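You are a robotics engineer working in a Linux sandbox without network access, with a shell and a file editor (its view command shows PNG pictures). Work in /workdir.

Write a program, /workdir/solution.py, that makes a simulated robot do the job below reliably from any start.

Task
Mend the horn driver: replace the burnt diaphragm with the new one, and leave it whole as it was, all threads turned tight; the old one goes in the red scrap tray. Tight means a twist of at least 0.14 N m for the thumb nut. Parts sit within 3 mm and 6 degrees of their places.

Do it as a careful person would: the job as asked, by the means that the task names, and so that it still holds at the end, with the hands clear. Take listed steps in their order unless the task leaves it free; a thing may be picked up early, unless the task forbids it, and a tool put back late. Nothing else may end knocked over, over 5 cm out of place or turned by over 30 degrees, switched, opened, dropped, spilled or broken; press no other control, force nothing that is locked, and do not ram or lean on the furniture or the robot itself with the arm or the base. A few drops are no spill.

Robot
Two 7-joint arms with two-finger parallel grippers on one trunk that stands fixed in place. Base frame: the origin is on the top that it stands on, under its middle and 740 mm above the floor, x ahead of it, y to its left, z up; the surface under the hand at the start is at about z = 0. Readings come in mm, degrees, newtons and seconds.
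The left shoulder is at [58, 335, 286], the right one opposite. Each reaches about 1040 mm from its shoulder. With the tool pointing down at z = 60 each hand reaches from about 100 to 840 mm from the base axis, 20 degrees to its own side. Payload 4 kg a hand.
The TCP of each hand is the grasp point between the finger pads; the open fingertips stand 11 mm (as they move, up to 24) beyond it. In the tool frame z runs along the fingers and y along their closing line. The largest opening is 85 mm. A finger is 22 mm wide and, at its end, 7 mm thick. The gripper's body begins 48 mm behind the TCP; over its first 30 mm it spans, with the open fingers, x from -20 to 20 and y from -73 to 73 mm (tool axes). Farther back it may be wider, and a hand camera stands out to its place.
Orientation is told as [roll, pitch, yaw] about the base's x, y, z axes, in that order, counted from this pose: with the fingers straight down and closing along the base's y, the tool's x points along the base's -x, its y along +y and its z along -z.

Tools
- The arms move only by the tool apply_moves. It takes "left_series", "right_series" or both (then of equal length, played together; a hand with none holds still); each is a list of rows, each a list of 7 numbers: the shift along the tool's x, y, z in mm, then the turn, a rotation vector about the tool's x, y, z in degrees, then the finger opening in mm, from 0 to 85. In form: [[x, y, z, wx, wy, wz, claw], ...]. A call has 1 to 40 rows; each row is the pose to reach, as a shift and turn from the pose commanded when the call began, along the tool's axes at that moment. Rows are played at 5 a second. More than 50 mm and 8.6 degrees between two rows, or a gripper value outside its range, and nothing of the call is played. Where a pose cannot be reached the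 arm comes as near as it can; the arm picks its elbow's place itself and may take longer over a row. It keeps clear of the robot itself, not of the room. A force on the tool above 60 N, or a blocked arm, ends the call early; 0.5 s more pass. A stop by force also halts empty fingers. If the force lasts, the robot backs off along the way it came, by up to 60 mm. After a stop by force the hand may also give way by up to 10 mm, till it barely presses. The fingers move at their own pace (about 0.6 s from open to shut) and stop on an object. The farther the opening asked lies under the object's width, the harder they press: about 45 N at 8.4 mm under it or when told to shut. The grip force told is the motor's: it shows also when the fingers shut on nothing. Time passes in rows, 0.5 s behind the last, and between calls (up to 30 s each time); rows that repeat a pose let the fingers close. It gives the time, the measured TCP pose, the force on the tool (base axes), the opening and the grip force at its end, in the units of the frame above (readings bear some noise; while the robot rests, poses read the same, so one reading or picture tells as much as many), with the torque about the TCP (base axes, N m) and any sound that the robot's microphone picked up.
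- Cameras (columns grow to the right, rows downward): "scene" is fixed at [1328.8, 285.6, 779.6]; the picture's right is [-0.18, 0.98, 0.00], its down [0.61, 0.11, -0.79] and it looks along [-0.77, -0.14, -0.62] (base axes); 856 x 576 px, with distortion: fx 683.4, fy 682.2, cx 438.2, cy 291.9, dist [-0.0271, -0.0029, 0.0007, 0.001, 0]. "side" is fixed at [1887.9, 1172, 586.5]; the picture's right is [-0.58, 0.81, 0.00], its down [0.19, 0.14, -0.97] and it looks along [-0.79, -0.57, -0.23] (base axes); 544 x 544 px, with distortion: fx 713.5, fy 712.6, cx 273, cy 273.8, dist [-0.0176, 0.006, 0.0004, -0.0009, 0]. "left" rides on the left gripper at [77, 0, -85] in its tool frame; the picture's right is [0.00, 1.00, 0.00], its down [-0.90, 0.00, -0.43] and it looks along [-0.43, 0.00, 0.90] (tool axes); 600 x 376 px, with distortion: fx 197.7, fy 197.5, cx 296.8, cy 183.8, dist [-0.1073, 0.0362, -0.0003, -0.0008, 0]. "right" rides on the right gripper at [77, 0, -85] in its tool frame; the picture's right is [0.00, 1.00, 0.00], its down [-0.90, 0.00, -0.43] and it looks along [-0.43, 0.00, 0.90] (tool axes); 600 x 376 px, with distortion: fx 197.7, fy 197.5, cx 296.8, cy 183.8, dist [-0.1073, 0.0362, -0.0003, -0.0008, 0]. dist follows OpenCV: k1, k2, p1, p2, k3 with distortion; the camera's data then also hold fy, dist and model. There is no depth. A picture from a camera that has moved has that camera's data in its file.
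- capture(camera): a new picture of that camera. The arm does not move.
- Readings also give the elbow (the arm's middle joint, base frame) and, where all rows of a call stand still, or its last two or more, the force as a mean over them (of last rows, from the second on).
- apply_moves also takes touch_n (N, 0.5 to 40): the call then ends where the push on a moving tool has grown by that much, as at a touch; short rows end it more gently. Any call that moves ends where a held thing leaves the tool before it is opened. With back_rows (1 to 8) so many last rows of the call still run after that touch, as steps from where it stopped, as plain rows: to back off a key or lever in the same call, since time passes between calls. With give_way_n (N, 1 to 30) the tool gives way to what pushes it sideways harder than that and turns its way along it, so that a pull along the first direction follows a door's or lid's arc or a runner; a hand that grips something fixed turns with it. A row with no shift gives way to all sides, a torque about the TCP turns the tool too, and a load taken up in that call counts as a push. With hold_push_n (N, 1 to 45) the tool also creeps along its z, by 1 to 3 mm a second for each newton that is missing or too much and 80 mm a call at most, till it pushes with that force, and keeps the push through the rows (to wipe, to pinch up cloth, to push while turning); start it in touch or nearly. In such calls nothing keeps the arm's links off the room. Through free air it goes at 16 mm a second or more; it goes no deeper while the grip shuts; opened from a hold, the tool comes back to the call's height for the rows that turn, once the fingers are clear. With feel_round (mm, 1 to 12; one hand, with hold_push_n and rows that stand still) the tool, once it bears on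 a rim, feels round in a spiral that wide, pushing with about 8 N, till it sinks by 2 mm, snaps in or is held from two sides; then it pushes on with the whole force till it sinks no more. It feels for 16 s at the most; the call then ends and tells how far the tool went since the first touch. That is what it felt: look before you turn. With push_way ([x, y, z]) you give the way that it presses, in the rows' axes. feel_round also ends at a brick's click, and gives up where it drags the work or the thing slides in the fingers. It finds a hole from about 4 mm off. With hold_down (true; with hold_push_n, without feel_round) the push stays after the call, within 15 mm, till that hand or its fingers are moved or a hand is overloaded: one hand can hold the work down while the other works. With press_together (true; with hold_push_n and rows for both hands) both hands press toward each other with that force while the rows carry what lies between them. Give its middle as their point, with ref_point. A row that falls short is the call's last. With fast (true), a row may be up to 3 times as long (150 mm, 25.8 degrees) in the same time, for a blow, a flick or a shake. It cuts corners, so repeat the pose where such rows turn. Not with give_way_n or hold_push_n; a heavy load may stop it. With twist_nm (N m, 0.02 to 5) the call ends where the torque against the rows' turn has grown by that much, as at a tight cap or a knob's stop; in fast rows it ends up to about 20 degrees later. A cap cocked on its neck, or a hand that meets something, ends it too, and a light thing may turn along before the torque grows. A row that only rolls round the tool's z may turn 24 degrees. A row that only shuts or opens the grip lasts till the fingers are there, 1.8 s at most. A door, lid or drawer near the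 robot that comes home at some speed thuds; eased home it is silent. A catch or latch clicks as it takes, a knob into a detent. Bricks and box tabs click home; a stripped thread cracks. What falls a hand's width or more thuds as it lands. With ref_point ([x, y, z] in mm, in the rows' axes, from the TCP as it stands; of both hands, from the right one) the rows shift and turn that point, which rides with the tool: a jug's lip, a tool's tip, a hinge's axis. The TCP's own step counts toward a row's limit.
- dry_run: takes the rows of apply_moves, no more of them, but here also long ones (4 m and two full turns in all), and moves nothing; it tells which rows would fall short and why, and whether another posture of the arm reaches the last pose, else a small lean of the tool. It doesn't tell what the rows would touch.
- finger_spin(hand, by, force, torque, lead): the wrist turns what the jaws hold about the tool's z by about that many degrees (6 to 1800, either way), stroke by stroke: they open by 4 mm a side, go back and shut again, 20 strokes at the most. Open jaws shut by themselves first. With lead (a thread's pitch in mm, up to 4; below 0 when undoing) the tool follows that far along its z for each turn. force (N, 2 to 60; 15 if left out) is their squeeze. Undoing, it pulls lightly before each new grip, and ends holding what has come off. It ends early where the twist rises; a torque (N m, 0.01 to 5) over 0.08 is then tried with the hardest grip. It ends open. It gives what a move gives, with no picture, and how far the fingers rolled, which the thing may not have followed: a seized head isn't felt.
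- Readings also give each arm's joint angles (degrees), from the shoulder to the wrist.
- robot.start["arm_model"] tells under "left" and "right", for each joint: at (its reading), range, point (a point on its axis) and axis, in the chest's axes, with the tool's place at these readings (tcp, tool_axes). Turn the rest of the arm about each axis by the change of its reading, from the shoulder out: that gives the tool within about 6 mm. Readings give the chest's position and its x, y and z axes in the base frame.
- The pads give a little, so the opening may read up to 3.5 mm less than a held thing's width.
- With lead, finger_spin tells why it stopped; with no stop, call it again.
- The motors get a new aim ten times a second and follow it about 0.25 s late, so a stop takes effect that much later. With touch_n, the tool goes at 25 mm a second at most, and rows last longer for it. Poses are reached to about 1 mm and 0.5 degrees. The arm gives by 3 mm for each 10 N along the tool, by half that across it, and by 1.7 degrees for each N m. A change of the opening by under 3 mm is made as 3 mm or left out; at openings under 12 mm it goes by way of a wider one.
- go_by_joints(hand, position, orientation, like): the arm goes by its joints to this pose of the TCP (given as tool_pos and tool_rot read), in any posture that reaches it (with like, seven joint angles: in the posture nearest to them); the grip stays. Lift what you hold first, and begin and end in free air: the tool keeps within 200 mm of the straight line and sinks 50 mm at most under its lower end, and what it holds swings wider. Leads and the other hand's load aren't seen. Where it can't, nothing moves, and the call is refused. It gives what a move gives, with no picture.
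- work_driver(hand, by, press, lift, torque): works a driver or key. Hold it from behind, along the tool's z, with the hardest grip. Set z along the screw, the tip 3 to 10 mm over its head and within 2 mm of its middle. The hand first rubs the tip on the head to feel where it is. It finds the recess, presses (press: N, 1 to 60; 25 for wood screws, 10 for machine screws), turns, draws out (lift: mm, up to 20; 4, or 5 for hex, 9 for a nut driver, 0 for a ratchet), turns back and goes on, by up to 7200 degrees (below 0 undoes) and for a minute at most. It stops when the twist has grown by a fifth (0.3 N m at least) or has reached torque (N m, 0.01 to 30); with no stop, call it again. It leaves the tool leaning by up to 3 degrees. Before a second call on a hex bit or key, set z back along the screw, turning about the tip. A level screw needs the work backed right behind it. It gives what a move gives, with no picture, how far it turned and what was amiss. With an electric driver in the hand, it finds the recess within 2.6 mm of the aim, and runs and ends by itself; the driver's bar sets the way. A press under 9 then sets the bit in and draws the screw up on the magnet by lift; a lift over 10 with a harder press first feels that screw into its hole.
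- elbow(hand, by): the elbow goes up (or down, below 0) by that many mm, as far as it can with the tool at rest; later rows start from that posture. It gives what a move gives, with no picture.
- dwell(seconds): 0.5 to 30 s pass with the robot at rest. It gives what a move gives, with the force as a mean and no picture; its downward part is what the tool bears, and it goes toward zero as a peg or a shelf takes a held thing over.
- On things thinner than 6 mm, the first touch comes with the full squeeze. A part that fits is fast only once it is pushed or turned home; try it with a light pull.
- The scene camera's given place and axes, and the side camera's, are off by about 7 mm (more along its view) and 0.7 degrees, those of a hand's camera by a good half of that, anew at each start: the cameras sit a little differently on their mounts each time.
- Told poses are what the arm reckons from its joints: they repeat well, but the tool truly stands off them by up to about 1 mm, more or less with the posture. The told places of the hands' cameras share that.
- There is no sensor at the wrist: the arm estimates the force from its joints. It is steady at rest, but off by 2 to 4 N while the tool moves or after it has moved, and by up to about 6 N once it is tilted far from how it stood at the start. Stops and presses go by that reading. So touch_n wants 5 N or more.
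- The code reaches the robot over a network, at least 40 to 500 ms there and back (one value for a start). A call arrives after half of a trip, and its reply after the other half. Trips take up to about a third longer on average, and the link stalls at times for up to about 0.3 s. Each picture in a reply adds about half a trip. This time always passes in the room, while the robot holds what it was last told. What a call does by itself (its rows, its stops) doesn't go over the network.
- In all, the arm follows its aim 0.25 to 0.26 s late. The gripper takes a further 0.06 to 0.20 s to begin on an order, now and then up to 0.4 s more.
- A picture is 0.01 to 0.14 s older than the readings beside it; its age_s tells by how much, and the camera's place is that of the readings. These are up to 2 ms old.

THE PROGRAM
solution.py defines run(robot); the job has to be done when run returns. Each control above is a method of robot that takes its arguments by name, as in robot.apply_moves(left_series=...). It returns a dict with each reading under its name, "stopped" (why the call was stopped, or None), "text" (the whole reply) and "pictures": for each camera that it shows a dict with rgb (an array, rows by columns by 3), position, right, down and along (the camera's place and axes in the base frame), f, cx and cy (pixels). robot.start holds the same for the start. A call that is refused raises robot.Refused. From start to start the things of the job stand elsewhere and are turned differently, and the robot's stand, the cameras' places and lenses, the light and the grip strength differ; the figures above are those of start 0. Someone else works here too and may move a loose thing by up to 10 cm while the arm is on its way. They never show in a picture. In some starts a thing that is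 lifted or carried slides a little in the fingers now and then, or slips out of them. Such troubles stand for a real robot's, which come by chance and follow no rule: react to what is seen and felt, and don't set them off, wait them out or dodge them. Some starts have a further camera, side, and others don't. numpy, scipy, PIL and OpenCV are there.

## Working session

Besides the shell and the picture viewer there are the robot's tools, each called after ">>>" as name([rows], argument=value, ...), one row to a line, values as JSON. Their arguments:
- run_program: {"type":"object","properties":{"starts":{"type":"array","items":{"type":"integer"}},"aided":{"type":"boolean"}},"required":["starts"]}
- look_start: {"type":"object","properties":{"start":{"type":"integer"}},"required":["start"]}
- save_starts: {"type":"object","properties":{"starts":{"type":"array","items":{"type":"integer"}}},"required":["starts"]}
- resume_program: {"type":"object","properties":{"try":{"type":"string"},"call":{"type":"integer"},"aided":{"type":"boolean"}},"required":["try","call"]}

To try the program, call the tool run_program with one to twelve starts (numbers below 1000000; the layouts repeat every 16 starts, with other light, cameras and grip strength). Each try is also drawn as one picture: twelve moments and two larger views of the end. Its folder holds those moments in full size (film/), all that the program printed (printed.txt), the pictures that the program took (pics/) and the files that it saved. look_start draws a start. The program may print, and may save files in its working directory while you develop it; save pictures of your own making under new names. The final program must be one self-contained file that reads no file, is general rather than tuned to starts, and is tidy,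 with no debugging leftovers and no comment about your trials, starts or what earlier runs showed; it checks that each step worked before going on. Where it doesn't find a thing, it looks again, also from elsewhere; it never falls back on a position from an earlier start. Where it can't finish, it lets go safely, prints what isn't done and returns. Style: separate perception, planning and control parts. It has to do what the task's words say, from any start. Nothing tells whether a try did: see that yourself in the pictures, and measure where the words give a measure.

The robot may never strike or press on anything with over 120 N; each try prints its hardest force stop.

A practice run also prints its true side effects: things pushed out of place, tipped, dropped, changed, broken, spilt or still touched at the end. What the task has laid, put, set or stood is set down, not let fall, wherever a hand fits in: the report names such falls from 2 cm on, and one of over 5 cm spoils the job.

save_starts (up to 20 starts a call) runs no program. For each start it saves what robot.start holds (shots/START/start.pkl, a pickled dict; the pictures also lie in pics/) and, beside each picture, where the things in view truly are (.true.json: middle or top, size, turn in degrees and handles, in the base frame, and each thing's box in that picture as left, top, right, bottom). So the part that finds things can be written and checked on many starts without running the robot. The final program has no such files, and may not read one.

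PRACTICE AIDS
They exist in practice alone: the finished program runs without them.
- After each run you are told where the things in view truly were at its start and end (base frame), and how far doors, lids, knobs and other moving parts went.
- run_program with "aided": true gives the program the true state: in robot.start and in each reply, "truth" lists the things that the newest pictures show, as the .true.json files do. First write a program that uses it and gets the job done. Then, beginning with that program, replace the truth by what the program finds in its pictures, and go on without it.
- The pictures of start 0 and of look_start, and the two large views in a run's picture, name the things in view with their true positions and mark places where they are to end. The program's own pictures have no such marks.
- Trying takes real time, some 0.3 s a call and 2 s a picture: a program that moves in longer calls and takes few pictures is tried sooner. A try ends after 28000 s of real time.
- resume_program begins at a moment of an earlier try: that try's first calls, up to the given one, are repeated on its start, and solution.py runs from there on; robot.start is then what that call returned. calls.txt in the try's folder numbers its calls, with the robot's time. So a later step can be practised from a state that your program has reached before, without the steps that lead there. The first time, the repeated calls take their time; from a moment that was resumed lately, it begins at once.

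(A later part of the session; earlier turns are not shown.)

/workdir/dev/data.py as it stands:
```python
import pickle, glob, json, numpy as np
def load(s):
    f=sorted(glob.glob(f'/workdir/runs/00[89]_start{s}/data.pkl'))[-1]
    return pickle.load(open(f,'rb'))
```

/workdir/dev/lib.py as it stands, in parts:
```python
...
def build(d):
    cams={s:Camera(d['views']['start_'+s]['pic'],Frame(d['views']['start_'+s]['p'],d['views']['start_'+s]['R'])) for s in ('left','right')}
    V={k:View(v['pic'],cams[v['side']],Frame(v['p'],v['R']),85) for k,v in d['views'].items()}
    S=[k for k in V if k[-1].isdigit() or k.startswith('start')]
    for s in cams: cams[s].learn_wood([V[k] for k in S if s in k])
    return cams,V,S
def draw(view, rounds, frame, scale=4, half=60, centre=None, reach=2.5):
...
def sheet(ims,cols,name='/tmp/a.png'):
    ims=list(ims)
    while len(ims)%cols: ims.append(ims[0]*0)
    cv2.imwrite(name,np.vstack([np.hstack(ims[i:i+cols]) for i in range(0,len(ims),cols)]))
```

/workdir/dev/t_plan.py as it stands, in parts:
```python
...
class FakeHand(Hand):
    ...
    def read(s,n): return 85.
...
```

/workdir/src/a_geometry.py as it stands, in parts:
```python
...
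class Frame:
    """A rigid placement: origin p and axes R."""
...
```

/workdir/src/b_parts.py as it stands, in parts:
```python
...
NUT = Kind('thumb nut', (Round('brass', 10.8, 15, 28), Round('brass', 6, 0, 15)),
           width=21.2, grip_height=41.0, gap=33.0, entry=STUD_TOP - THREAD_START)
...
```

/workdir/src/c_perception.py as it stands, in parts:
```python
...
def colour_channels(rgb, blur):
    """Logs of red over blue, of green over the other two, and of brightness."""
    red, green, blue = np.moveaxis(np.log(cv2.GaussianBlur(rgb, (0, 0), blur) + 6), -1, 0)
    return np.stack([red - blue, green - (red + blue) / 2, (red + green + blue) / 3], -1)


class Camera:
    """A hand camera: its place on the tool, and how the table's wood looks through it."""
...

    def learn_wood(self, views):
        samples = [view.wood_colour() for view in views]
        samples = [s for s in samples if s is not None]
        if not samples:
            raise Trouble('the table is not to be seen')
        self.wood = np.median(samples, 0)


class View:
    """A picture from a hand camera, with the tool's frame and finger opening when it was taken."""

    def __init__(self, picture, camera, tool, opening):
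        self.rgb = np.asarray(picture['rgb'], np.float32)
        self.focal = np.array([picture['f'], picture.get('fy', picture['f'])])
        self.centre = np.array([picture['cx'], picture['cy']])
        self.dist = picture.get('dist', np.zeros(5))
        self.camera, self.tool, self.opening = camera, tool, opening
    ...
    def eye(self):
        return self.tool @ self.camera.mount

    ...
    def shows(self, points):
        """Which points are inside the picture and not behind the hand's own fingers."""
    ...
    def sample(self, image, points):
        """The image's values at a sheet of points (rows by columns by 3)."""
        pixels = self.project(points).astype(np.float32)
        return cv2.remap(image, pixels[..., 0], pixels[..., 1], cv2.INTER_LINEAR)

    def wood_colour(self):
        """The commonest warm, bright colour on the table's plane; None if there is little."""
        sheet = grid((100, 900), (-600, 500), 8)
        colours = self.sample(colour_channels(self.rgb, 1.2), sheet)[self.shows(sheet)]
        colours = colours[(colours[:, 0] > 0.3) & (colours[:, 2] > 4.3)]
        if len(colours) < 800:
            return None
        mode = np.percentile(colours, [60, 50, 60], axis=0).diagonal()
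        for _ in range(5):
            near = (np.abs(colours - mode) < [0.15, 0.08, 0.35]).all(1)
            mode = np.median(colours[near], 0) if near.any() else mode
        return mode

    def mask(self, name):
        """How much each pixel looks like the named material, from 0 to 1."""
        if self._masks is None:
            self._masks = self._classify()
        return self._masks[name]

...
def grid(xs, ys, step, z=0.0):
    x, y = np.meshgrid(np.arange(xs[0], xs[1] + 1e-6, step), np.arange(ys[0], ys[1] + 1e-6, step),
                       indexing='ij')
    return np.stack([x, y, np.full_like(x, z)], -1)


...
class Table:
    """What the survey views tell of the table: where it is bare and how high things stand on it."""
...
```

```bash
cd /workdir; ls runs/010_start13; cut -c1-210 runs/010_start13/log.txt | grep -v ' view ' | sed -n '1,62p'
```

```text
calls.txt
film
film.png
log.txt
pics
printed.txt
solution.py
views.pkl
   44.9 survey horn driver [420.0, 350.0, 0.0] scrap tray [810.0, -105.0, 15.0] new diaphragm [695.0, -215.0, 20.0]
   44.9 STEP measure the driver
   56.9 elbow [103.59, -405.51, 697.62] [202.1, -368.9, 679.9] [117.0, -397.9, 697.0]
   60.8 measure horn driver [420.06, 350.17, 3.52] 2.28 0.81 0.95 0.7
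   63.0 measure horn driver [419.95, 349.95, 1.69] 2.78 0.84 0.99 0.7
   67.3 measure horn driver [420.12, 351.57, 1.81] 2.17 0.84 1.0 0.85
   71.5 measure horn driver [421.73, 351.41, 2.21] 2.35 0.77 0.95 0.66
   73.4 measure horn driver [421.63, 351.5, 1.88] 2.15 0.77 0.83 0.62
   73.4 calibrate [0.06, 0.9, 1.77, 0.05, 0.2, -0.06, 0.07, -0.02, 0.04, 0.04] [0.68, 0.7, 0.87, 0.63, 0.62]
   78.0 measure horn driver [420.82, 350.73, 0.0] 2.05 0.82 1.0 0.85
   78.0 STEP take off thumb nut 1
   78.0 turner thumb nut 1 [('right', -36.0, 14.0, -inf), ('left', -150.0, -60.0, 24.0)]
   80.4 measure horn driver [420.76, 351.02, 0.0] 2.17 0.82 1.0 0.8
   86.1 sink [0.07, -0.21, 0.0]
   89.2 undo 90.0 [419.5, 392.8, 98.2, -60.2, -0.21, -0.24] [0.8, -2.5, 0.3] [-0.03, -0.23, -0.05]
   94.5 undo 180.0 [419.6, 392.5, 98.6, -60.5, 0.0, 0.0] [1.2, -0.4, 1.6] [-0.24, -0.21, -0.03]
   99.4 undo 270.0 [419.5, 393.0, 98.3, -60.3, 0.19, -0.12] [-2.6, 0.8, 2.6] [-0.1, -0.34, -0.14]
  104.8 undo 360.0 [419.5, 392.8, 98.1, -60.1, -0.04, -0.14] [3.9, 0.2, 0.2] [-0.35, 0.03, -0.06]
  109.9 undo 450.0 [419.3, 392.4, 99.2, -60.5, -0.08, -0.27] [-0.4, -1.0, 1.4] [-0.08, -0.33, 0.08]
  115.4 undo 540.0 [419.1, 393.0, 98.5, -60.3, 0.01, -0.22] [-1.5, 1.8, 0.6] [-0.22, -0.24, -0.03]
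  120.3 undo 630.0 [419.4, 392.8, 99.6, -60.1, 0.14, -0.04] [1.7, 0.5, 0.5] [-0.36, -0.24, -0.02]
  125.6 undo 720.0 [419.2, 393.0, 99.4, -60.4, -0.17, -0.1] [-0.5, 1.8, 2.6] [-0.36, 0.0, 0.0]
  130.3 undo 810.0 [419.2, 393.0, 99.6, -60.1, 0.09, 0.05] [-1.4, 1.5, 1.3] [-0.3, -0.24, 0.06]
  135.8 undo 900.0 [419.3, 392.8, 99.1, -60.0, 0.17, 0.1] [-1.1, 1.7, 1.2] [-0.07, -0.32, -0.07]
  140.9 undo 990.0 [419.4, 392.7, 101.0, -60.3, 0.04, 0.14] [-0.1, 0.1, 2.5] [0.04, -0.18, -0.04]
  146.1 undo 1080.0 [419.6, 392.4, 99.8, -60.2, -0.09, -0.05] [0.9, 0.3, 1.1] [-0.2, -0.41, 0.02]
  150.8 undo 1170.0 [419.5, 392.7, 100.3, -60.1, 0.05, -0.09] [-0.4, 1.3, 2.4] [0.09, -0.17, -0.12]
  155.8 undo 1260.0 [419.0, 393.1, 101.0, -60.3, -0.04, -0.14] [-0.9, -0.3, 0.8] [0.09, -0.12, 0.04]
  160.9 undo 1350.0 [419.0, 392.9, 100.3, -60.2, 0.0, 0.0] [-1.6, 5.2, 3.0] [-0.62, -0.28, -0.02]
  165.8 undo 1440.0 [419.1, 393.0, 101.6, -60.3, -0.09, -0.05] [-0.6, -0.2, 3.2] [0.05, -0.12, -0.1]
  170.8 undo 1530.0 [418.9, 393.3, 100.3, -60.1, 0.05, -0.09] [-2.3, 2.3, 1.3] [-0.17, -0.38, 0.01]
  176.0 undo 1620.0 [419.2, 392.6, 102.2, -60.1, 0.05, -0.09] [0.4, 0.6, 0.5] [-0.28, -0.2, -0.02]
  181.0 undo 1710.0 [418.9, 393.2, 101.4, -60.1, -0.04, -0.14] [-0.6, 2.5, -0.3] [-0.16, 0.0, -0.06]
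  186.1 undo 1800.0 [418.9, 393.2, 101.3, -60.3, -0.04, -0.14] [-1.8, 3.8, 0.3] [-0.34, -0.31, -0.02]
  191.1 undo 1890.0 [419.1, 392.7, 102.2, -59.9, -0.12, -0.19] [-2.0, 2.9, 0.9] [-0.28, -0.37, -0.05]
  196.1 undo 1980.0 [419.3, 392.8, 103.0, -60.3, 0.04, 0.14] [-0.1, -1.1, 2.0] [-0.01, -0.25, -0.09]
  201.6 undo 2070.0 [418.9, 393.3, 102.1, -60.2, -0.04, -0.14] [-1.2, 0.0, 2.3] [0.0, -0.11, -0.03]
  203.0    #93 apply_moves stopped in row 4 (left hand): the force on the tool changed by as much as was asked; the commanded pose now lies on the row's line, as far along as the tool got stopped in row 4 (left
  208.9 undo 2160.0 [419.3, 392.9, 102.9, -60.1, 0.14, -0.04] [-0.3, 2.5, 1.4] [-0.17, -0.15, -0.02]
  215.7 elbow [208.74, 355.75, 678.83] [258.0, 194.1, 631.9] [210.1, 346.1, 679.1]
  217.6 held thumb nut [0.0, 0.0, 41.0] [-1.41, 0.29, 2.24] [-0.0, -2.76, -0.0] 0.79 [-0.04, 0.29, 0.09] [0.0, -0.05, -0.0]
  217.6 bare [455.0, 550.0, 0.0] 0.0
  224.3    #104 apply_moves stopped in row 13 (left hand): the force on the tool changed by as much as was asked; the commanded pose now lies on the row's line, as far along as the tool got stopped in row 13 (l
  224.3 touch stopped in row 13 (left hand): the force on the tool changed by as much as was asked; the commanded pose now lies on the row's line, as far along as the tool got -1.75 [-0.2, 0.2, 0.6]
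  224.3 down thumb nut 1 -1.75 [-0.2, 0.2, 0.6]
  227.1 STEP take off thumb nut 2
  227.1 turner thumb nut 2 [('right', -36.0, 14.0, -inf), ('left', -200.0, -60.0, 27.0)]
  232.0 measure horn driver [420.67, 350.77, 0.0] 1.75 0.85 0.98 0.8
  236.2 sink [-0.74, 0.27, -0.0]
  238.3 sink [0.26, 0.17, -0.0]
  240.4 sink [-0.04, -0.23, -0.0]
  244.1 undo 140.0 [385.3, 328.5, 99.4, -60.3, -0.21, -0.24] [0.4, -0.9, 2.3] [-0.26, -0.21, -0.06]
  250.2 undo 280.0 [385.2, 328.8, 98.0, -60.3, -0.12, -0.19] [-0.6, -0.1, 0.3] [0.09, -0.06, 0.06]
  256.2 undo 420.0 [385.2, 328.7, 98.3, -60.4, -0.12, -0.19] [-0.9, -0.5, -0.5] [-0.27, -0.4, -0.12]
  262.7 undo 560.0 [385.2, 328.4, 98.6, -60.3, -0.04, -0.14] [-2.6, -2.8, 0.8] [-0.18, -0.27, -0.09]
  269.9 undo 700.0 [384.8, 328.5, 99.5, -60.0, -0.12, -0.19] [-2.5, -1.0, -0.5] [-0.3, -0.31, -0.03]
  275.8 undo 840.0 [384.7, 328.4, 99.6, -60.3, -0.17, -0.1] [-3.0, 0.4, 1.8] [-0.37, -0.16, 0.01]
  281.8 undo 980.0 [384.4, 328.3, 99.6, -60.2, 0.05, -0.09] [-4.5, 0.7, -1.2] [-0.49, -0.45, -0.16]
  288.8 undo 1120.0 [384.2, 328.6, 100.0, -60.0, -0.05, 0.09] [-0.9, -0.7, 0.5] [-0.33, 0.13, -0.02]
  294.7 undo 1260.0 [383.9, 329.1, 101.0, -60.2, -0.09, -0.05] [-4.2, 3.3, 0.8] [-0.13, -0.14, 0.01]
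  301.8 undo 1400.0 [384.2, 328.5, 100.6, -60.2, -0.17, -0.1] [-4.0, -1.0, 0.0] [-0.27, -0.24, -0.06]
  308.6 undo 1540.0 [384.1, 328.4, 101.5, -60.1, 0.09, 0.05] [-3.4, -1.8, 0.9] [-0.13, -0.06, -0.15]
```

```bash
cd /workdir; cat > dev/lg.sh <<'EOF'
#!/bin/bash
# usage: lg.sh run_dir [exclude regex]
sed -E 's/stopped in row ([0-9]+) \((left|right) hand\): the force on the tool changed by as much as was asked[^[]*got/TOUCH\1/; s/-0\.0\b/0/g; s/\.0\b//g; s/, /,/g' runs/$1/log.txt | grep -Ev "${2:- view | undo |#[0-9]+ apply_moves TOUCH| sink | elbow | bare }" | cut -c1-${3:-190}
EOF
chmod +x dev/lg.sh; dev/lg.sh 010_start13 | sed -n '17,112p'
```

```text
  227.1 turner thumb nut 2 [('right',-36,14,-inf),('left',-200,-60,27)]
  232 measure horn driver [420.67,350.77,0] 1.75 0.85 0.98 0.8
  352.6 held thumb nut [0,0,41] [-1.85,0.51,2.65] [0,3.74,0] 1 [-0.39,0.53,-0.14] [0,0,0]
  359.7 touch TOUCH13 -2.25 [1.4,-0.2,-2.3]
  359.7 down thumb nut 2 -2.25 [1.4,-0.2,-2.3]
  362.4 STEP take off thumb nut 3
  362.4 turner thumb nut 3 [('right',-41,9,-inf),('left',-100,-50,22)]
  365.1 measure horn driver [419.55,350.67,0] 2.76 0.91 0.99 0.91
  567.5 held thumb nut [0,0.04,41] [2.21,0.26,-2.24] [0,3.98,0] 0.6 [0.51,0.18,0.26] [0,0.08,0]
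  573.8 touch TOUCH10 2.98 [0.7,0.5,0.2]
  575.2 touch TOUCH4 2.98 [0.5,0.4,0.3]
  575.2 down thumb nut 3 2.98 [0.5,0.4,0.3]
  577.9 STEP take off cover
  577.9 move cover [('right',np.float64(-inf),False),('left',np.float64(78.6),False)] [419.55,350.67,80,-87.24,0,0]
  582.3 measure horn driver [419.73,350.4,0] 3.05 0.94 0.98 0.92
  582.3 move cover [('right',np.float64(-inf),False),('left',np.float64(78.8),False)] [419.73,350.4,80,-86.95,0,0]
  592 held cover [-0.03,0.02,28.5] [-0.34,0.5,-0.4] [0,0.85,0.62] 0.99 [-0.39,0.47,-0.17] [0,0.56,0.34]
  598.6 touch TOUCH12 -0.03 [-0.6,0.5,-0.7]
  598.6 down cover -0.03 [-0.6,0.5,-0.7]
  601.6 STEP put the burnt diaphragm in the tray
  601.6 move burnt diaphragm [('right',-inf,True),('right',np.float64(-inf),False),('left',np.float64(76.3),False)] [419.73,350.4,78.5,-86.95,0,0]
  604.7 measure horn driver [419.92,349.91,0] 123.7 0.88 0.78 0.81
  604.7 move burnt diaphragm [('right',-inf,True),('right',np.float64(-inf),False),('left',np.float64(76.3),False)] [419.92,349.91,78.5,-86.3,0,0]
  625.4 held diaphragm [0.16,0.02,26.6] [-0.04,0.44,-0.58] [0,-0.21,0.28] 0.89 [-0.09,0.45,-0.5] [0,-0.22,0.3]
  633.6 touch TOUCH11 0.5 [-0.3,1.4,-0.3]
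  633.6 down burnt diaphragm 0.5 [-0.3,1.4,-0.3]
  636.3 move burnt diaphragm [('right',np.float64(1048),True)] [240.84,73.12,25.68,-30,-8,-13.86]
  650.2 measure diaphragm [252.61,69.67,3.95] -120.73 0.78 0.99 0.95
  652.2 measure diaphragm [252.82,69.92,4.39] -120.94 0.79 0.99 0.95
  657.5 measure diaphragm [243.97,76.84,5.02] -120.26 0.62 0.86 0.88
  661.7 measure diaphragm [239.14,67.03,4.93] -120.55 0.66 0.95 0.9
  663.7 measure diaphragm [238.94,66.7,4.27] -120.83 0.73 0.87 1
  663.7 calibrate [-5.83,4.86,4.56,0.27,-0.02,-0.32,0.09,-0.25,0.07,0.35] [0.95,0.95,0.88,0.89,1]
  665.9 spot burnt diaphragm [244.09,70.28,0] 0.76
  668.1 disc diaphragm 0 [245.24,69.68,0.18] -120 0.75 0.88 0.94
  668.1 shine 38.88 35.64
  668.1 move burnt diaphragm [('right',np.float64(1061.7),True)] [240.26,72.69,25.68,-30.25,-8.06,-13.82]
  681.9 held diaphragm [1.58,0,26.06] [-1.49,0.07,0.6] [0,-0.85,0.17] 0.95 [-1.05,0.1,0.04] [0,-0.35,-0.1]
  681.9 measure scrap tray [811.92,-106.7,15] -0.72 0.77 0.95 0.95
  690 touch TOUCH13 1.71 [0.8,-0.1,0.3]
  691.7 touch TOUCH5 1.71 [0.7,-0.3,0.6]
  691.7 down burnt diaphragm 1.71 [0.7,-0.3,0.6]
  699.5 measure scrap tray [813.06,-106.74,15] -0.81 0.62 0.39 1
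  699.5 measure diaphragm [813.68,-105.96,15] -105.81 0.78 1 0.83
  699.5 STEP fit the new diaphragm
  699.5 move new diaphragm [('right',-inf,True),('left',-inf,True),('right',np.float64(71.6),False),('left',np.float64(36),False)] [695,-215,46.5,-150,0,0]
  702 spot new diaphragm [691.5,-215.5,20] 0.57
  703.9 disc diaphragm 20 [691.62,-215.28,21.09] -0.6 1 0.9 0.99
  703.9 shine 188.44 38.13
  703.9 move new diaphragm [('right',-inf,True),('left',-inf,True),('right',np.float64(71.9),False),('left',np.float64(36.1),False)] [691.62,-215.38,47.59,-150.46,0,0]
  721.8 held diaphragm [-0.11,0.03,26.71] [-0.56,0.16,0.27] [0,0.4,-0.69] 0.95 [-0.52,0.17,0.22] [0,0.3,-0.71]
  729.9 touch TOUCH11 0.78 [0.1,-2,0.5]
  729.9 down new diaphragm 0.78 [0.1,-2,0.5]
  732.7 move new diaphragm [('right',-inf,True),('left',np.float64(1054.7),True)] [229.75,144.74,26.5,-330,0,0]
  748.2 spot new diaphragm [228.25,146.24,0] 0.65
  750.9 disc diaphragm 0 [229.75,144.92,0.85] 118.29 0.97 0.96 0.96
  750.9 shine 193.55 44.77
  750.9 move new diaphragm [('right',-inf,True),('left',np.float64(1068.9),True)] [230.15,145.07,26.5,-331.47,0,0]
  765.9 held diaphragm [-0.13,0,27] [-0.22,0.44,-0.7] [0,0.38,-1.06] 0.85 [-0.37,0.45,-0.47] [0,0.02,-1.02]
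  765.9 measure horn driver [419.6,350.8,0] 123.16 0.97 0.82 0.65
  773.1 touch TOUCH9 0.27 [1,2.9,0.9]
  773.1 fit new diaphragm [0.39,0.05,0.27] [1,2.9,0.9]
  777.5 measure horn driver [419.55,350.66,0] 123.3 0.97 0.32 0.75
  777.5 seated [0.29,0,0] 1
  777.5 STEP fit the cover
  777.5 move cover [('right',-inf,True),('left',np.float64(98.5),True)] [335.25,520.28,28,-90,0,0]
  784.9 spot cover [334.65,521.68,0] 0.94
  786.8 disc cover 0 [335.26,520.5,-0.15] 0.23 0.44 0.79 1
  786.8 move cover [('right',-inf,True),('left',np.float64(103),True)] [335.23,520.59,28,-89.75,0,0]
  802.5 held cover [-0.16,0,28.3] [-0.31,0.52,-0.17] [0,0.54,-0.54] 0.96 [-0.33,0.51,-0.07] [0,0.36,-0.89]
  802.5 measure horn driver [419.49,350.4,0] 123.15 0.97 0.64 0.83
  817.4 touch TOUCH16 -0.13 [0.2,1.3,-0.1]
  817.4 fit cover [-0.44,-0.5,-0.13] [0.2,1.3,-0.1]
  821.8 measure horn driver [418.7,350.53,0] 2.89 0.94 0.91 0.83
  821.8 STEP screw on thumb nut 1
  821.8 turner thumb nut 1 [('right',-36,14,-inf),('left',-260,-70,26)]
  821.8 move thumb nut 1 [('left',np.float64(95.4),True)] [455.56,549.94,41.17,-90,0,0]
  824.5 spot thumb nut 1 [454.52,550.9,0] 0.94
  826.5 nut [454.72,550.9,0] 0 [454.81,550.19,20.76] [0.87,0.69] 0.65 0.9
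  826.5 move thumb nut 1 [('left',np.float64(95.5),True)] [454.72,550.9,41.17,-90,0,0]
  841.5 held thumb nut [-0.06,0.07,41.5] [-1.66,0.44,2.53] [0,3.33,0] 1 [-0.3,0.41,-0.05] [0,0,0]
  841.5 measure horn driver [418.67,350.32,0] 3.35 0.94 0.99 0.92
  841.5 TROUBLE the thumb nut 1 has shifted in the fingers
  843.8 turner thumb nut 1 [('right',-36,14,-inf),('left',-260,-70,27)]
  846.1 held thumb nut [-1.72,0.51,44.03] [-0.14,0,0.66] [0,1.01,0] 0.59 [0.07,0.08,0.05] [0,0.08,0]
  852.8 touch TOUCH13 -2.49 [-1,1.9,-0.1]
  852.8 down thumb nut 1 -2.49 [-1,1.9,-0.1]
  855.5 move thumb nut 1 [('left',np.float64(1073.2),True)] [454.36,548.8,41.17,-60,0,0]
  857.2 spot thumb nut 1 [453.32,550.76,0] 0.94
  859.2 nut [453.64,550.23,0] 0 [453.94,549.59,20.49] [0.88,0.71] 0.66 0.97
  859.2 move thumb nut 1 [('left',np.float64(1072.9),True)] [453.64,550.23,41.17,-90,0,0]
  875.3 held thumb nut [0.13,0,41.2] [-1.98,0.38,3.42] [0,3.2,0] 0.97 [-0.16,0.34,0.21] [0,-0.15,0]
  875.3 measure horn driver [418.97,350.14,0] 3.07 0.94 0.96 0.89
  875.3 TROUBLE the thumb nut 1 has shifted in the fingers
  877.5 turner thumb nut 1 [('right',-36,14,-inf),('left',-270,-80,26)]
  879.9 held thumb nut [-1.85,0.38,44.62] [-2.56,0.16,5] [0,0.28,0] 0.8 [0.11,0.15,0.09] [0,0.02,0]
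```

```bash
cd /workdir; dev/lg.sh 010_start10 ' view | undo |#[0-9]+ apply_moves TOUCH| sink | elbow | bare | move | measure | touch | spot | shine' | cut -c1-150 | tail -n 62; dev/lg.sh 010_start10 'xxx' 250 | tail -n 16
```

```text
  209 turner thumb nut 2 [('right',-197,-7,30),('left',-113,-63,-inf)]
  330.4 held thumb nut [0,-0.11,41] [-1.34,0.22,2.81] [0,3.27,0] 1 [-0.04,0.14,0.12] [0,0,0]
  336.8 down thumb nut 2 -2.07 [0.1,-0.3,1.7]
  339.4 STEP take off thumb nut 3
  339.4 turner thumb nut 3 [('right',-201,-11,30),('left',-271,-81,30)]
  471.7 held thumb nut [0,0,41] [-0.52,0.21,2.75] [0,2.56,0] 1 [0.52,0.21,0.51] [0,-0.12,0]
  478 down thumb nut 3 -2.37 [0.8,-1.2,1.2]
  480.8 STEP take off cover
  496.3 held cover [0.12,0.02,27.8] [-0.84,0.22,0.08] [0,0.71,-0.03] 0.71 [-0.84,0.22,0.09] [0,0.56,0.04]
  502.8 down cover 0.01 [-0.8,-1.2,0.3]
  505.3 STEP put the burnt diaphragm in the tray
  528.5 held diaphragm [0.64,-0.02,26.6] [0.49,0.26,-1.47] [0,0.3,0.45] 0.87 [0.1,0.22,-0.89] [0,-0.33,0.56]
  538.5 down burnt diaphragm 1.79 [0.3,-1.3,1.3]
  545.6 STEP fit the new diaphragm
  553.5 disc diaphragm 20 [694.05,-411.33,19.9] -1.67 0.54 0.89 0.98
  577.2 held diaphragm [1.35,-0.02,26.65] [-0.39,0.19,-0.51] [0,-0.71,0.81] 0.9 [-0.32,0.18,-0.6] [0,-0.49,1.02]
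  583.6 down new diaphragm 0.61 [0.5,-0.9,1.3]
  589.8 disc diaphragm 0 [349.86,204.78,0.65] 91.87 1.35 0.97 0.93
  603.4 held diaphragm [-0.07,0,26.7] [-0.17,0.22,-0.26] [0,-0.61,2.81] 0.93 [-0.09,0.21,-0.36] [0,-0.26,3.11]
  617.4 fit new diaphragm [-0.52,0.54,0.46] [-0.5,-0.8,0.6]
  621.5 seated [0.03,0.76,0] 1
  621.5 STEP fit the cover
  625.6 disc cover 0 [214.08,160.41,-0.22] 25.99 0.33 0.77 1
  641.7 held cover [0.54,0.05,28.3] [-0.45,0.25,-0.1] [0,0.18,-0.06] 0.87 [-0.45,0.25,-0.06] [0,0.11,-0.68]
  651.9 fit cover [-0.13,0.44,16.86] [-0.7,0.6,1.1]
  660.1    #250 apply_moves stopped in row 3 (right hand): it sank and bears again,or is held from two sides; the commanded pose is now the measured o
  660.1 felt cover [0.07,-0.46,1.66] [-1.2,-2.5,1.2]
  664.3 STEP screw on thumb nut 1
  664.3 turner thumb nut 1 [('right',-205,-15,21),('left',-90,-40,-inf)]
  668.5 nut [333.01,114.83,0] 0 [332.92,114.72,21.6] [0.87,0.68] 0.65 0.96
  681.3 held thumb nut [0.28,-0.04,40.9] [-1.35,0.21,2.9] [0,3.07,0] 0.97 [-0.02,0.19,0.17] [0,-0.01,0]
  681.3 TROUBLE the thumb nut 1 has shifted in the fingers
  683.3 turner thumb nut 1 [('right',-195,-5,21),('left',-90,-40,-inf)]
  685.7 held thumb nut [-1.07,0.17,43.8] [1.01,-0.06,-1.56] [0,0.89,0] 0.84 [0.05,-0.12,-0.06] [0,0.14,0]
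  692.1 down thumb nut 1 -2.2 [-0.4,0.5,1.2]
  698.1 nut [333.59,115.04,0] 0 [333.8,114.96,21.14] [0.86,0.7] 0.64 0.79
  714.4 held thumb nut [-0.65,-0.07,41.6] [2.27,0.09,-3.02] [0,3.46,0] 0.86 [-0.08,-0.05,-0.28] [0,0.29,0]
  714.4 TROUBLE the thumb nut 1 has shifted in the fingers
  716.4 turner thumb nut 1 [('right',-195,-5,22),('left',-91,-41,-inf)]
  719 held thumb nut [1.62,0.02,38.57] [-0.79,0.08,1.86] [0,0.14,0] 0.81 [0.07,0.03,0.32] [0,-0.09,0]
  726 down thumb nut 1 3.07 [0.4,0.3,0.5]
  732 nut [337.35,115.26,0] 0 [337.75,115.34,20.53] [0.86,0.71] 0.66 0.75
  743.9 held thumb nut [0.18,-0.04,40.9] [1.57,0.13,-2.44] [0,3.57,0] 0.9 [0.03,0.06,0.04] [0,0.11,0]
  743.9 TROUBLE the thumb nut 1 has shifted in the fingers
  746.4 turner thumb nut 1 [('right',-195,-5,21),('left',-90,-40,-inf)]
  749.1 held thumb nut [1.75,0.1,38.47] [-0.48,0.11,1.26] [0,0.26,0] 0.77 [0.08,0.03,0.24] [0,-0.05,0]
  756.3 down thumb nut 1 2.45 [-0.2,-0.6,0.5]
  762.5 nut [336.11,115.16,0] 0 [336.67,115.03,20.75] [0.86,0.71] 0.66 0.71
  776.6 held thumb nut [0.29,-0.04,42] [1.23,0.13,-2.67] [0,3.22,0] 0.89 [-0.26,0.13,-0.22] [0,0.18,0]
  776.6 TROUBLE the thumb nut 1 has shifted in the fingers
  778.6 turner thumb nut 1 [('right',-195,-5,21),('left',-90,-40,-inf)]
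  781.2 held thumb nut [1.51,0.09,39.33] [-1.69,0.14,3.56] [0,0.14,0] 0.81 [0.08,0.08,0.3] [0,-0.08,0]
  787.3 down thumb nut 1 -0.21 [-0.2,0.1,0.1]
  793.2 nut [335.01,114.85,0] 0 [335.57,114.81,20.91] [0.85,0.71] 0.65 0.68
  804.8 held thumb nut [0.16,0,41.1] [0.94,0.16,-1.71] [0,4.11,0] 0.93 [-0.15,0.18,-0.07] [0,0.11,0]
  804.8 TROUBLE the thumb nut 1 has shifted in the fingers
  806.9 turner thumb nut 1 [('right',-195,-5,22),('left',-91,-41,-inf)]
  809.5 held thumb nut [1.1,0.16,39.39] [-0.13,-0.05,3.08] [0,-0.96,0] 0.85 [1.08,-0.09,0.73] [0,-0.26,0]
  816.8 down thumb nut 1 2.15 [-0.6,0,1.1]
  823 nut [336.21,114.32,0] 0 [336.85,114.42,20.78] [0.85,0.7] 0.65 0.7
  838.5    #366 apply_moves stopped in row 4 (right hand): the held thing left the tool; the commanded pose is now the measured one stopped in row 4 (
  838.5 TROUBLE the thumb nut 1 slipped out of the fingers
  815.3    #351 apply_moves TOUCH10
  815.3 touch TOUCH10 2.25 [-0.8,-1,0.9]
  816.8    #352 apply_moves TOUCH5
  816.8 touch TOUCH5 2.15 [-0.6,0,1.1]
  816.8 down thumb nut 1 2.15 [-0.6,0,1.1]
  819.6 move thumb nut 1 [('right',np.float64(1065),True)] [335.03,114.47,41.17,0,0,0]
  821.2    #356 view 59 right [385,114,103,0] horn driv [265,325,34] 153; new diaph [264,326,59] 152; driver ba [266,326,62] 153; thumb nut [439,161,14] -90; thumb nut [274,55,14] -85; thumb nut [336,114,14] 105; red scrap [743,-291,15] -41
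  821.2 spot thumb nut 1 [335.99,114.43,0] 0.92
  823    #358 view 60 right [337,115,76,0] horn driv [265,325,34] 153; new diaph [264,326,59] 152; driver ba [266,326,62] 153; thumb nut [439,161,14] -90; thumb nut [274,55,14] -85; thumb nut [336,114,14] 105; red scrap [743,-291,15] -41
  823 nut [336.21,114.32,0] 0 [336.85,114.42,20.78] [0.85,0.7] 0.65 0.7
  823 move thumb nut 1 [('right',np.float64(1065),True)] [336.21,114.32,41.17,0,0,0]
  827.2 sink [-0.49,0.52,0]
  829.2 sink [0.51,0.02,0]
  831.1 sink [-0.09,-0.68,0]
  838.5    #366 apply_moves stopped in row 4 (right hand): the held thing left the tool; the commanded pose is now the measured one stopped in row 4 (right hand): the held thing left the tool; the commanded pose is now the measured one
  838.5 TROUBLE the thumb nut 1 slipped out of the fingers
```

```bash
cd /workdir; cat >> dev/lib.py <<'EOF'
def views_of(run):
    out=[]
    for d in pickle.load(open(f'/workdir/runs/{run}/views.pkl','rb')):
        pic=dict(d['pic']); pic['rgb']=cv2.imdecode(pic['rgb'],1); tool=Frame(d['p'],d['R'])
        cam=Camera(pic,tool); cam.mount=Frame(*d['mount']); cam.wood=d['wood']; cam.calibrated=d['calibrated']
        v=View(pic,cam,tool,d['opening']); v.d=d; v.side=d['side']; v.hold=d['hold'] and Frame(*d['hold']); v.load=d['load']; out.append(v)
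    for v in out:
        if v.camera.wood is None: v.camera.wood=next((w.camera.wood for w in out if w.side==v.side and w.camera.wood is not None),None)
    return out
EOF
cat > dev/t_held.py <<'EOF'
exec(open('/workdir/dev/lib.py').read())
ims=[]
for run in ('010_start13','010_start10'):
    vs=[v for v in views_of(run) if v.load and 'nut' in v.load and abs(v.hold.p[0])<0.7]
    for v in vs[:5]:
        ims.append(draw(v,NUT.shape,v.tool@v.hold,6,32,v.tool(v.hold([0,0,16]))))
sheet(ims,5)
EOF
python3 dev/t_held.py
```

```text
(no output)
```

View /tmp/a.png

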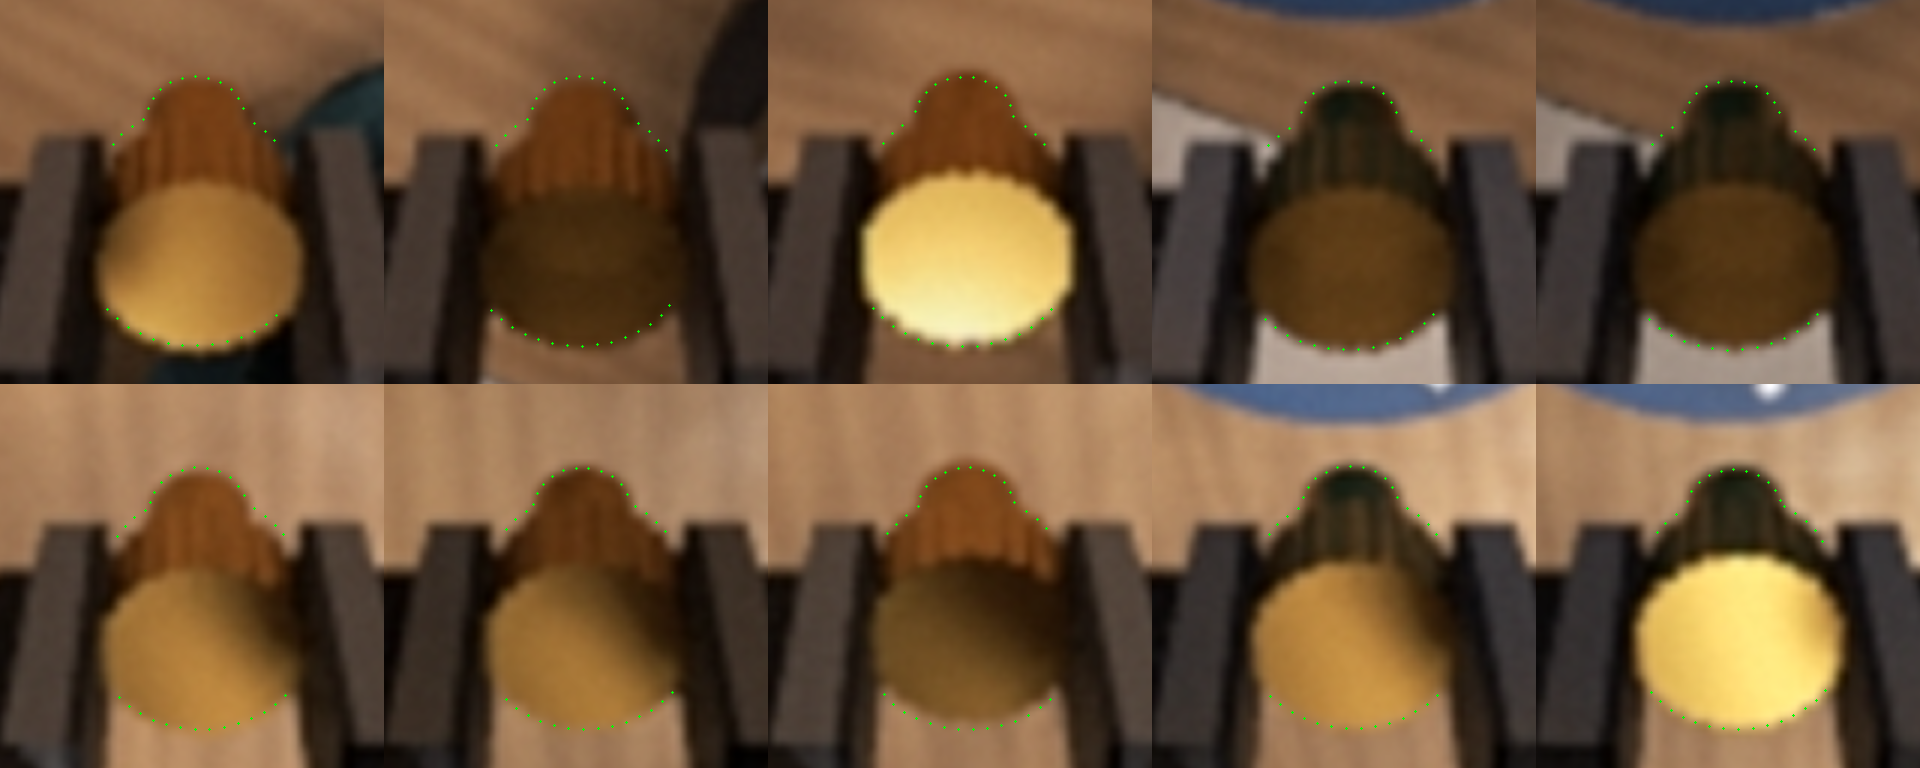

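```bash
cd /workdir; cat > dev/t_sv.py <<'EOF'
exec(open('/workdir/dev/lib.py').read())
ims=[]
for run in ('010_start0','010_start14'):
    vs=[v for v in views_of(run) if v.side=='right']
    for v in vs[1:5]:
        ims.append(cv2.resize(np.uint8(v.rgb)[...,::-1],(480,301)))
        sh = grid((100, 900), (-600, 500), 8); c = v.sample(colour_channels(v.rgb, 1.2), sh)[v.shows(sh)]
        print(run,len(c),((c[:,0]>.3)&(c[:,2]>4.3)).sum(),np.percentile(c[:,0],[50,75,90,95]).round(2),v.wood_colour())
sheet(ims,4)
EOF
python3 dev/t_sv.py
```

```text
010_start0 9276 787 [0.17 0.26 0.3  0.32] None
010_start0 7440 716 [-0.12  0.25  0.3   0.34] None
010_start0 7426 319 [-0.13  0.18  0.26  0.3 ] None
010_start0 6603 536 [0.14 0.23 0.29 0.32] None
010_start14 9262 5731 [0.55 0.62 0.65 0.67] [0.6072364  0.01788221 4.890363  ]
010_start14 7451 4021 [0.53 0.61 0.66 0.68] [0.61030126 0.01946773 4.8683543 ]
010_start14 7467 3038 [0.18 0.6  0.64 0.66] [0.6101662  0.02686132 4.968746  ]
010_start14 6646 4291 [0.6  0.63 0.65 0.66] [0.627305   0.01868163 4.7132616 ]
```

View /tmp/a.png

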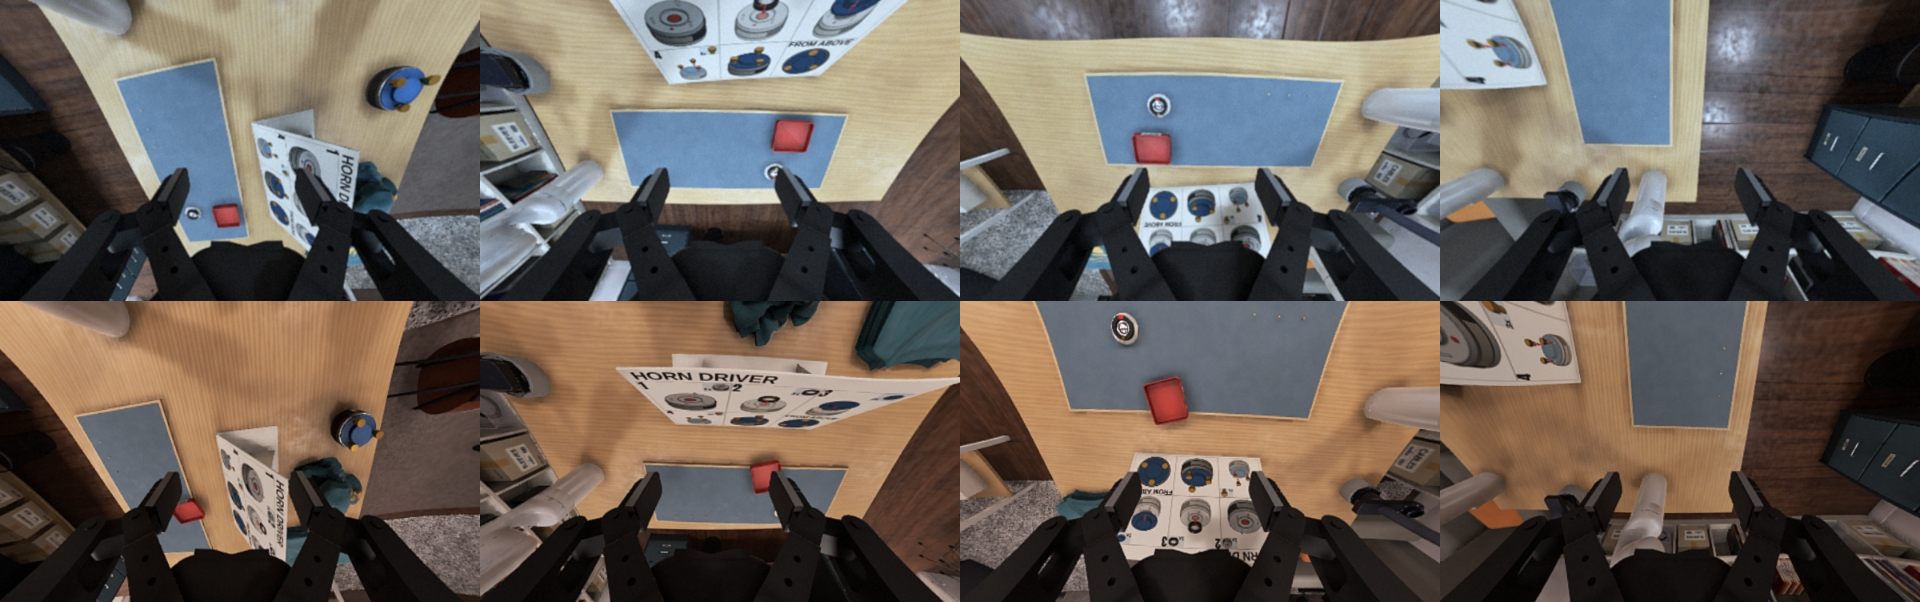

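```bash
cd /workdir; python3 - <<'EOF'
p='/workdir/src/c_perception.py'; s=open(p).read()
a=s.index('    def learn_wood(self'); b=s.index('class View:')
s=s[:a]+'''    def learn_wood(self, views):
        """Wood is the warmest of the common, bright colours on the table's plane."""
        sheet = grid((100, 800), (-500, 500), 8)
        colours = np.concatenate([view.sample(colour_channels(view.rgb, 1.2), sheet)[view.shows(sheet)]
                                  for view in views])
        colours = colours[colours[:, 2] > np.percentile(colours[:, 2], 30)]
        self.wood = np.median(colours[colours[:, 0] > np.percentile(colours[:, 0], 65)], 0)
        for _ in range(5):
            self.wood = np.median(colours[(np.abs(colours - self.wood) < [0.15, 0.08, 0.35]).all(1)], 0)


'''+s[b:]
a=s.index('    def wood_colour(self'); b=s.index('    def mask(self')
s=s[:a]+s[b:]
open(p,'w').write(s)
EOF
cat > dev/t_wood.py <<'EOF'
exec(open('/workdir/dev/lib.py').read())
for s in range(16):
    cams,V,S=build(load(s)); print(s,cams['left'].wood.round(2),cams['right'].wood.round(2), end=' | ' if s%2==0 else '\n')
ims=[]
for run in ('010_start0','010_start13','010_start14'):
    vs=views_of(run); vs=[v for v in vs if v.tool.p[2]>250 and not v.load and not v.camera.calibrated][:16]
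    for side in ('left','right'):
        own=[v for v in vs if v.side==side]; own[0].camera.learn_wood(own); print(run,side,own[0].camera.wood.round(2),[tuple(v.eye.p[:2].astype(int).tolist()) for v in own])
        for v in own: v.camera.wood=own[0].camera.wood
    T=Table(vs); H=T.heights
    im=cv2.applyColorMap(np.uint8(H/335*255),cv2.COLORMAP_JET); im[H==0]=(60,60,60); im[(H==0)&T.wood]=(120,170,210)
    ims.append(cv2.resize(im,None,fx=2.5,fy=2.5,interpolation=cv2.INTER_NEAREST)[:520,120:760])
sheet(ims,3)
EOF
python3 dev/t_wood.py
```

```text
0 [0.43 0.04 5.04] [0.23 0.06 5.12] | 1 [0.61 0.02 4.87] [0.5  0.05 4.95]
2 [0.62 0.02 4.89] [0.58 0.06 4.89] | 3 [0.66 0.04 4.76] [0.59 0.07 4.73]
4 [0.59 0.04 4.77] [0.62 0.05 4.92] | 5 [0.52 0.03 4.93] [0.55 0.03 4.93]
6 [0.49 0.03 5.01] [0.51 0.05 4.89] | 7 [0.46 0.02 5.03] [0.52 0.03 5.05]
8 [0.67 0.05 4.93] [0.66 0.07 4.99] | 9 [0.69 0.02 4.74] [0.7  0.03 4.87]
10 [0.61 0.03 4.89] [0.58 0.04 4.94] | 11 [0.46 0.02 5.02] [0.48 0.04 4.87]
12 [0.58 0.01 4.8 ] [0.49 0.03 4.83] | 13 [0.64 0.02 4.77] [0.54 0.04 4.69]
14 [0.6  0.01 4.8 ] [0.61 0.02 4.89] | 15 [0.48 0.04 5.02] [0.5  0.06 5.2 ]
010_start0 left [0.42 0.04 5.07] [(386, 592), (299, 697), (516, 380), (559, 92), (261, 63)]
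010_start0 right [0.23 0.06 5.11] [(292, 71), (254, -46), (540, -2), (620, -406), (426, -419)]
010_start13 left [0.64 0.02 4.81] [(280, 515), (299, 696), (516, 380), (559, 93), (262, 63), (420, 199), (420, 129), (578, 364), (649, 371)]
010_start13 right [0.56 0.03 4.67] [(298, 20), (254, -46), (539, -2), (619, -407), (427, -419)]
010_start14 left [0.6  0.01 4.8 ] [(363, 452), (299, 696), (516, 380), (559, 93), (261, 62), (617, 220), (684, 199)]
010_start14 right [0.61 0.02 4.86] [(298, 6), (253, -46), (540, -3), (620, -406), (426, -420)]
```

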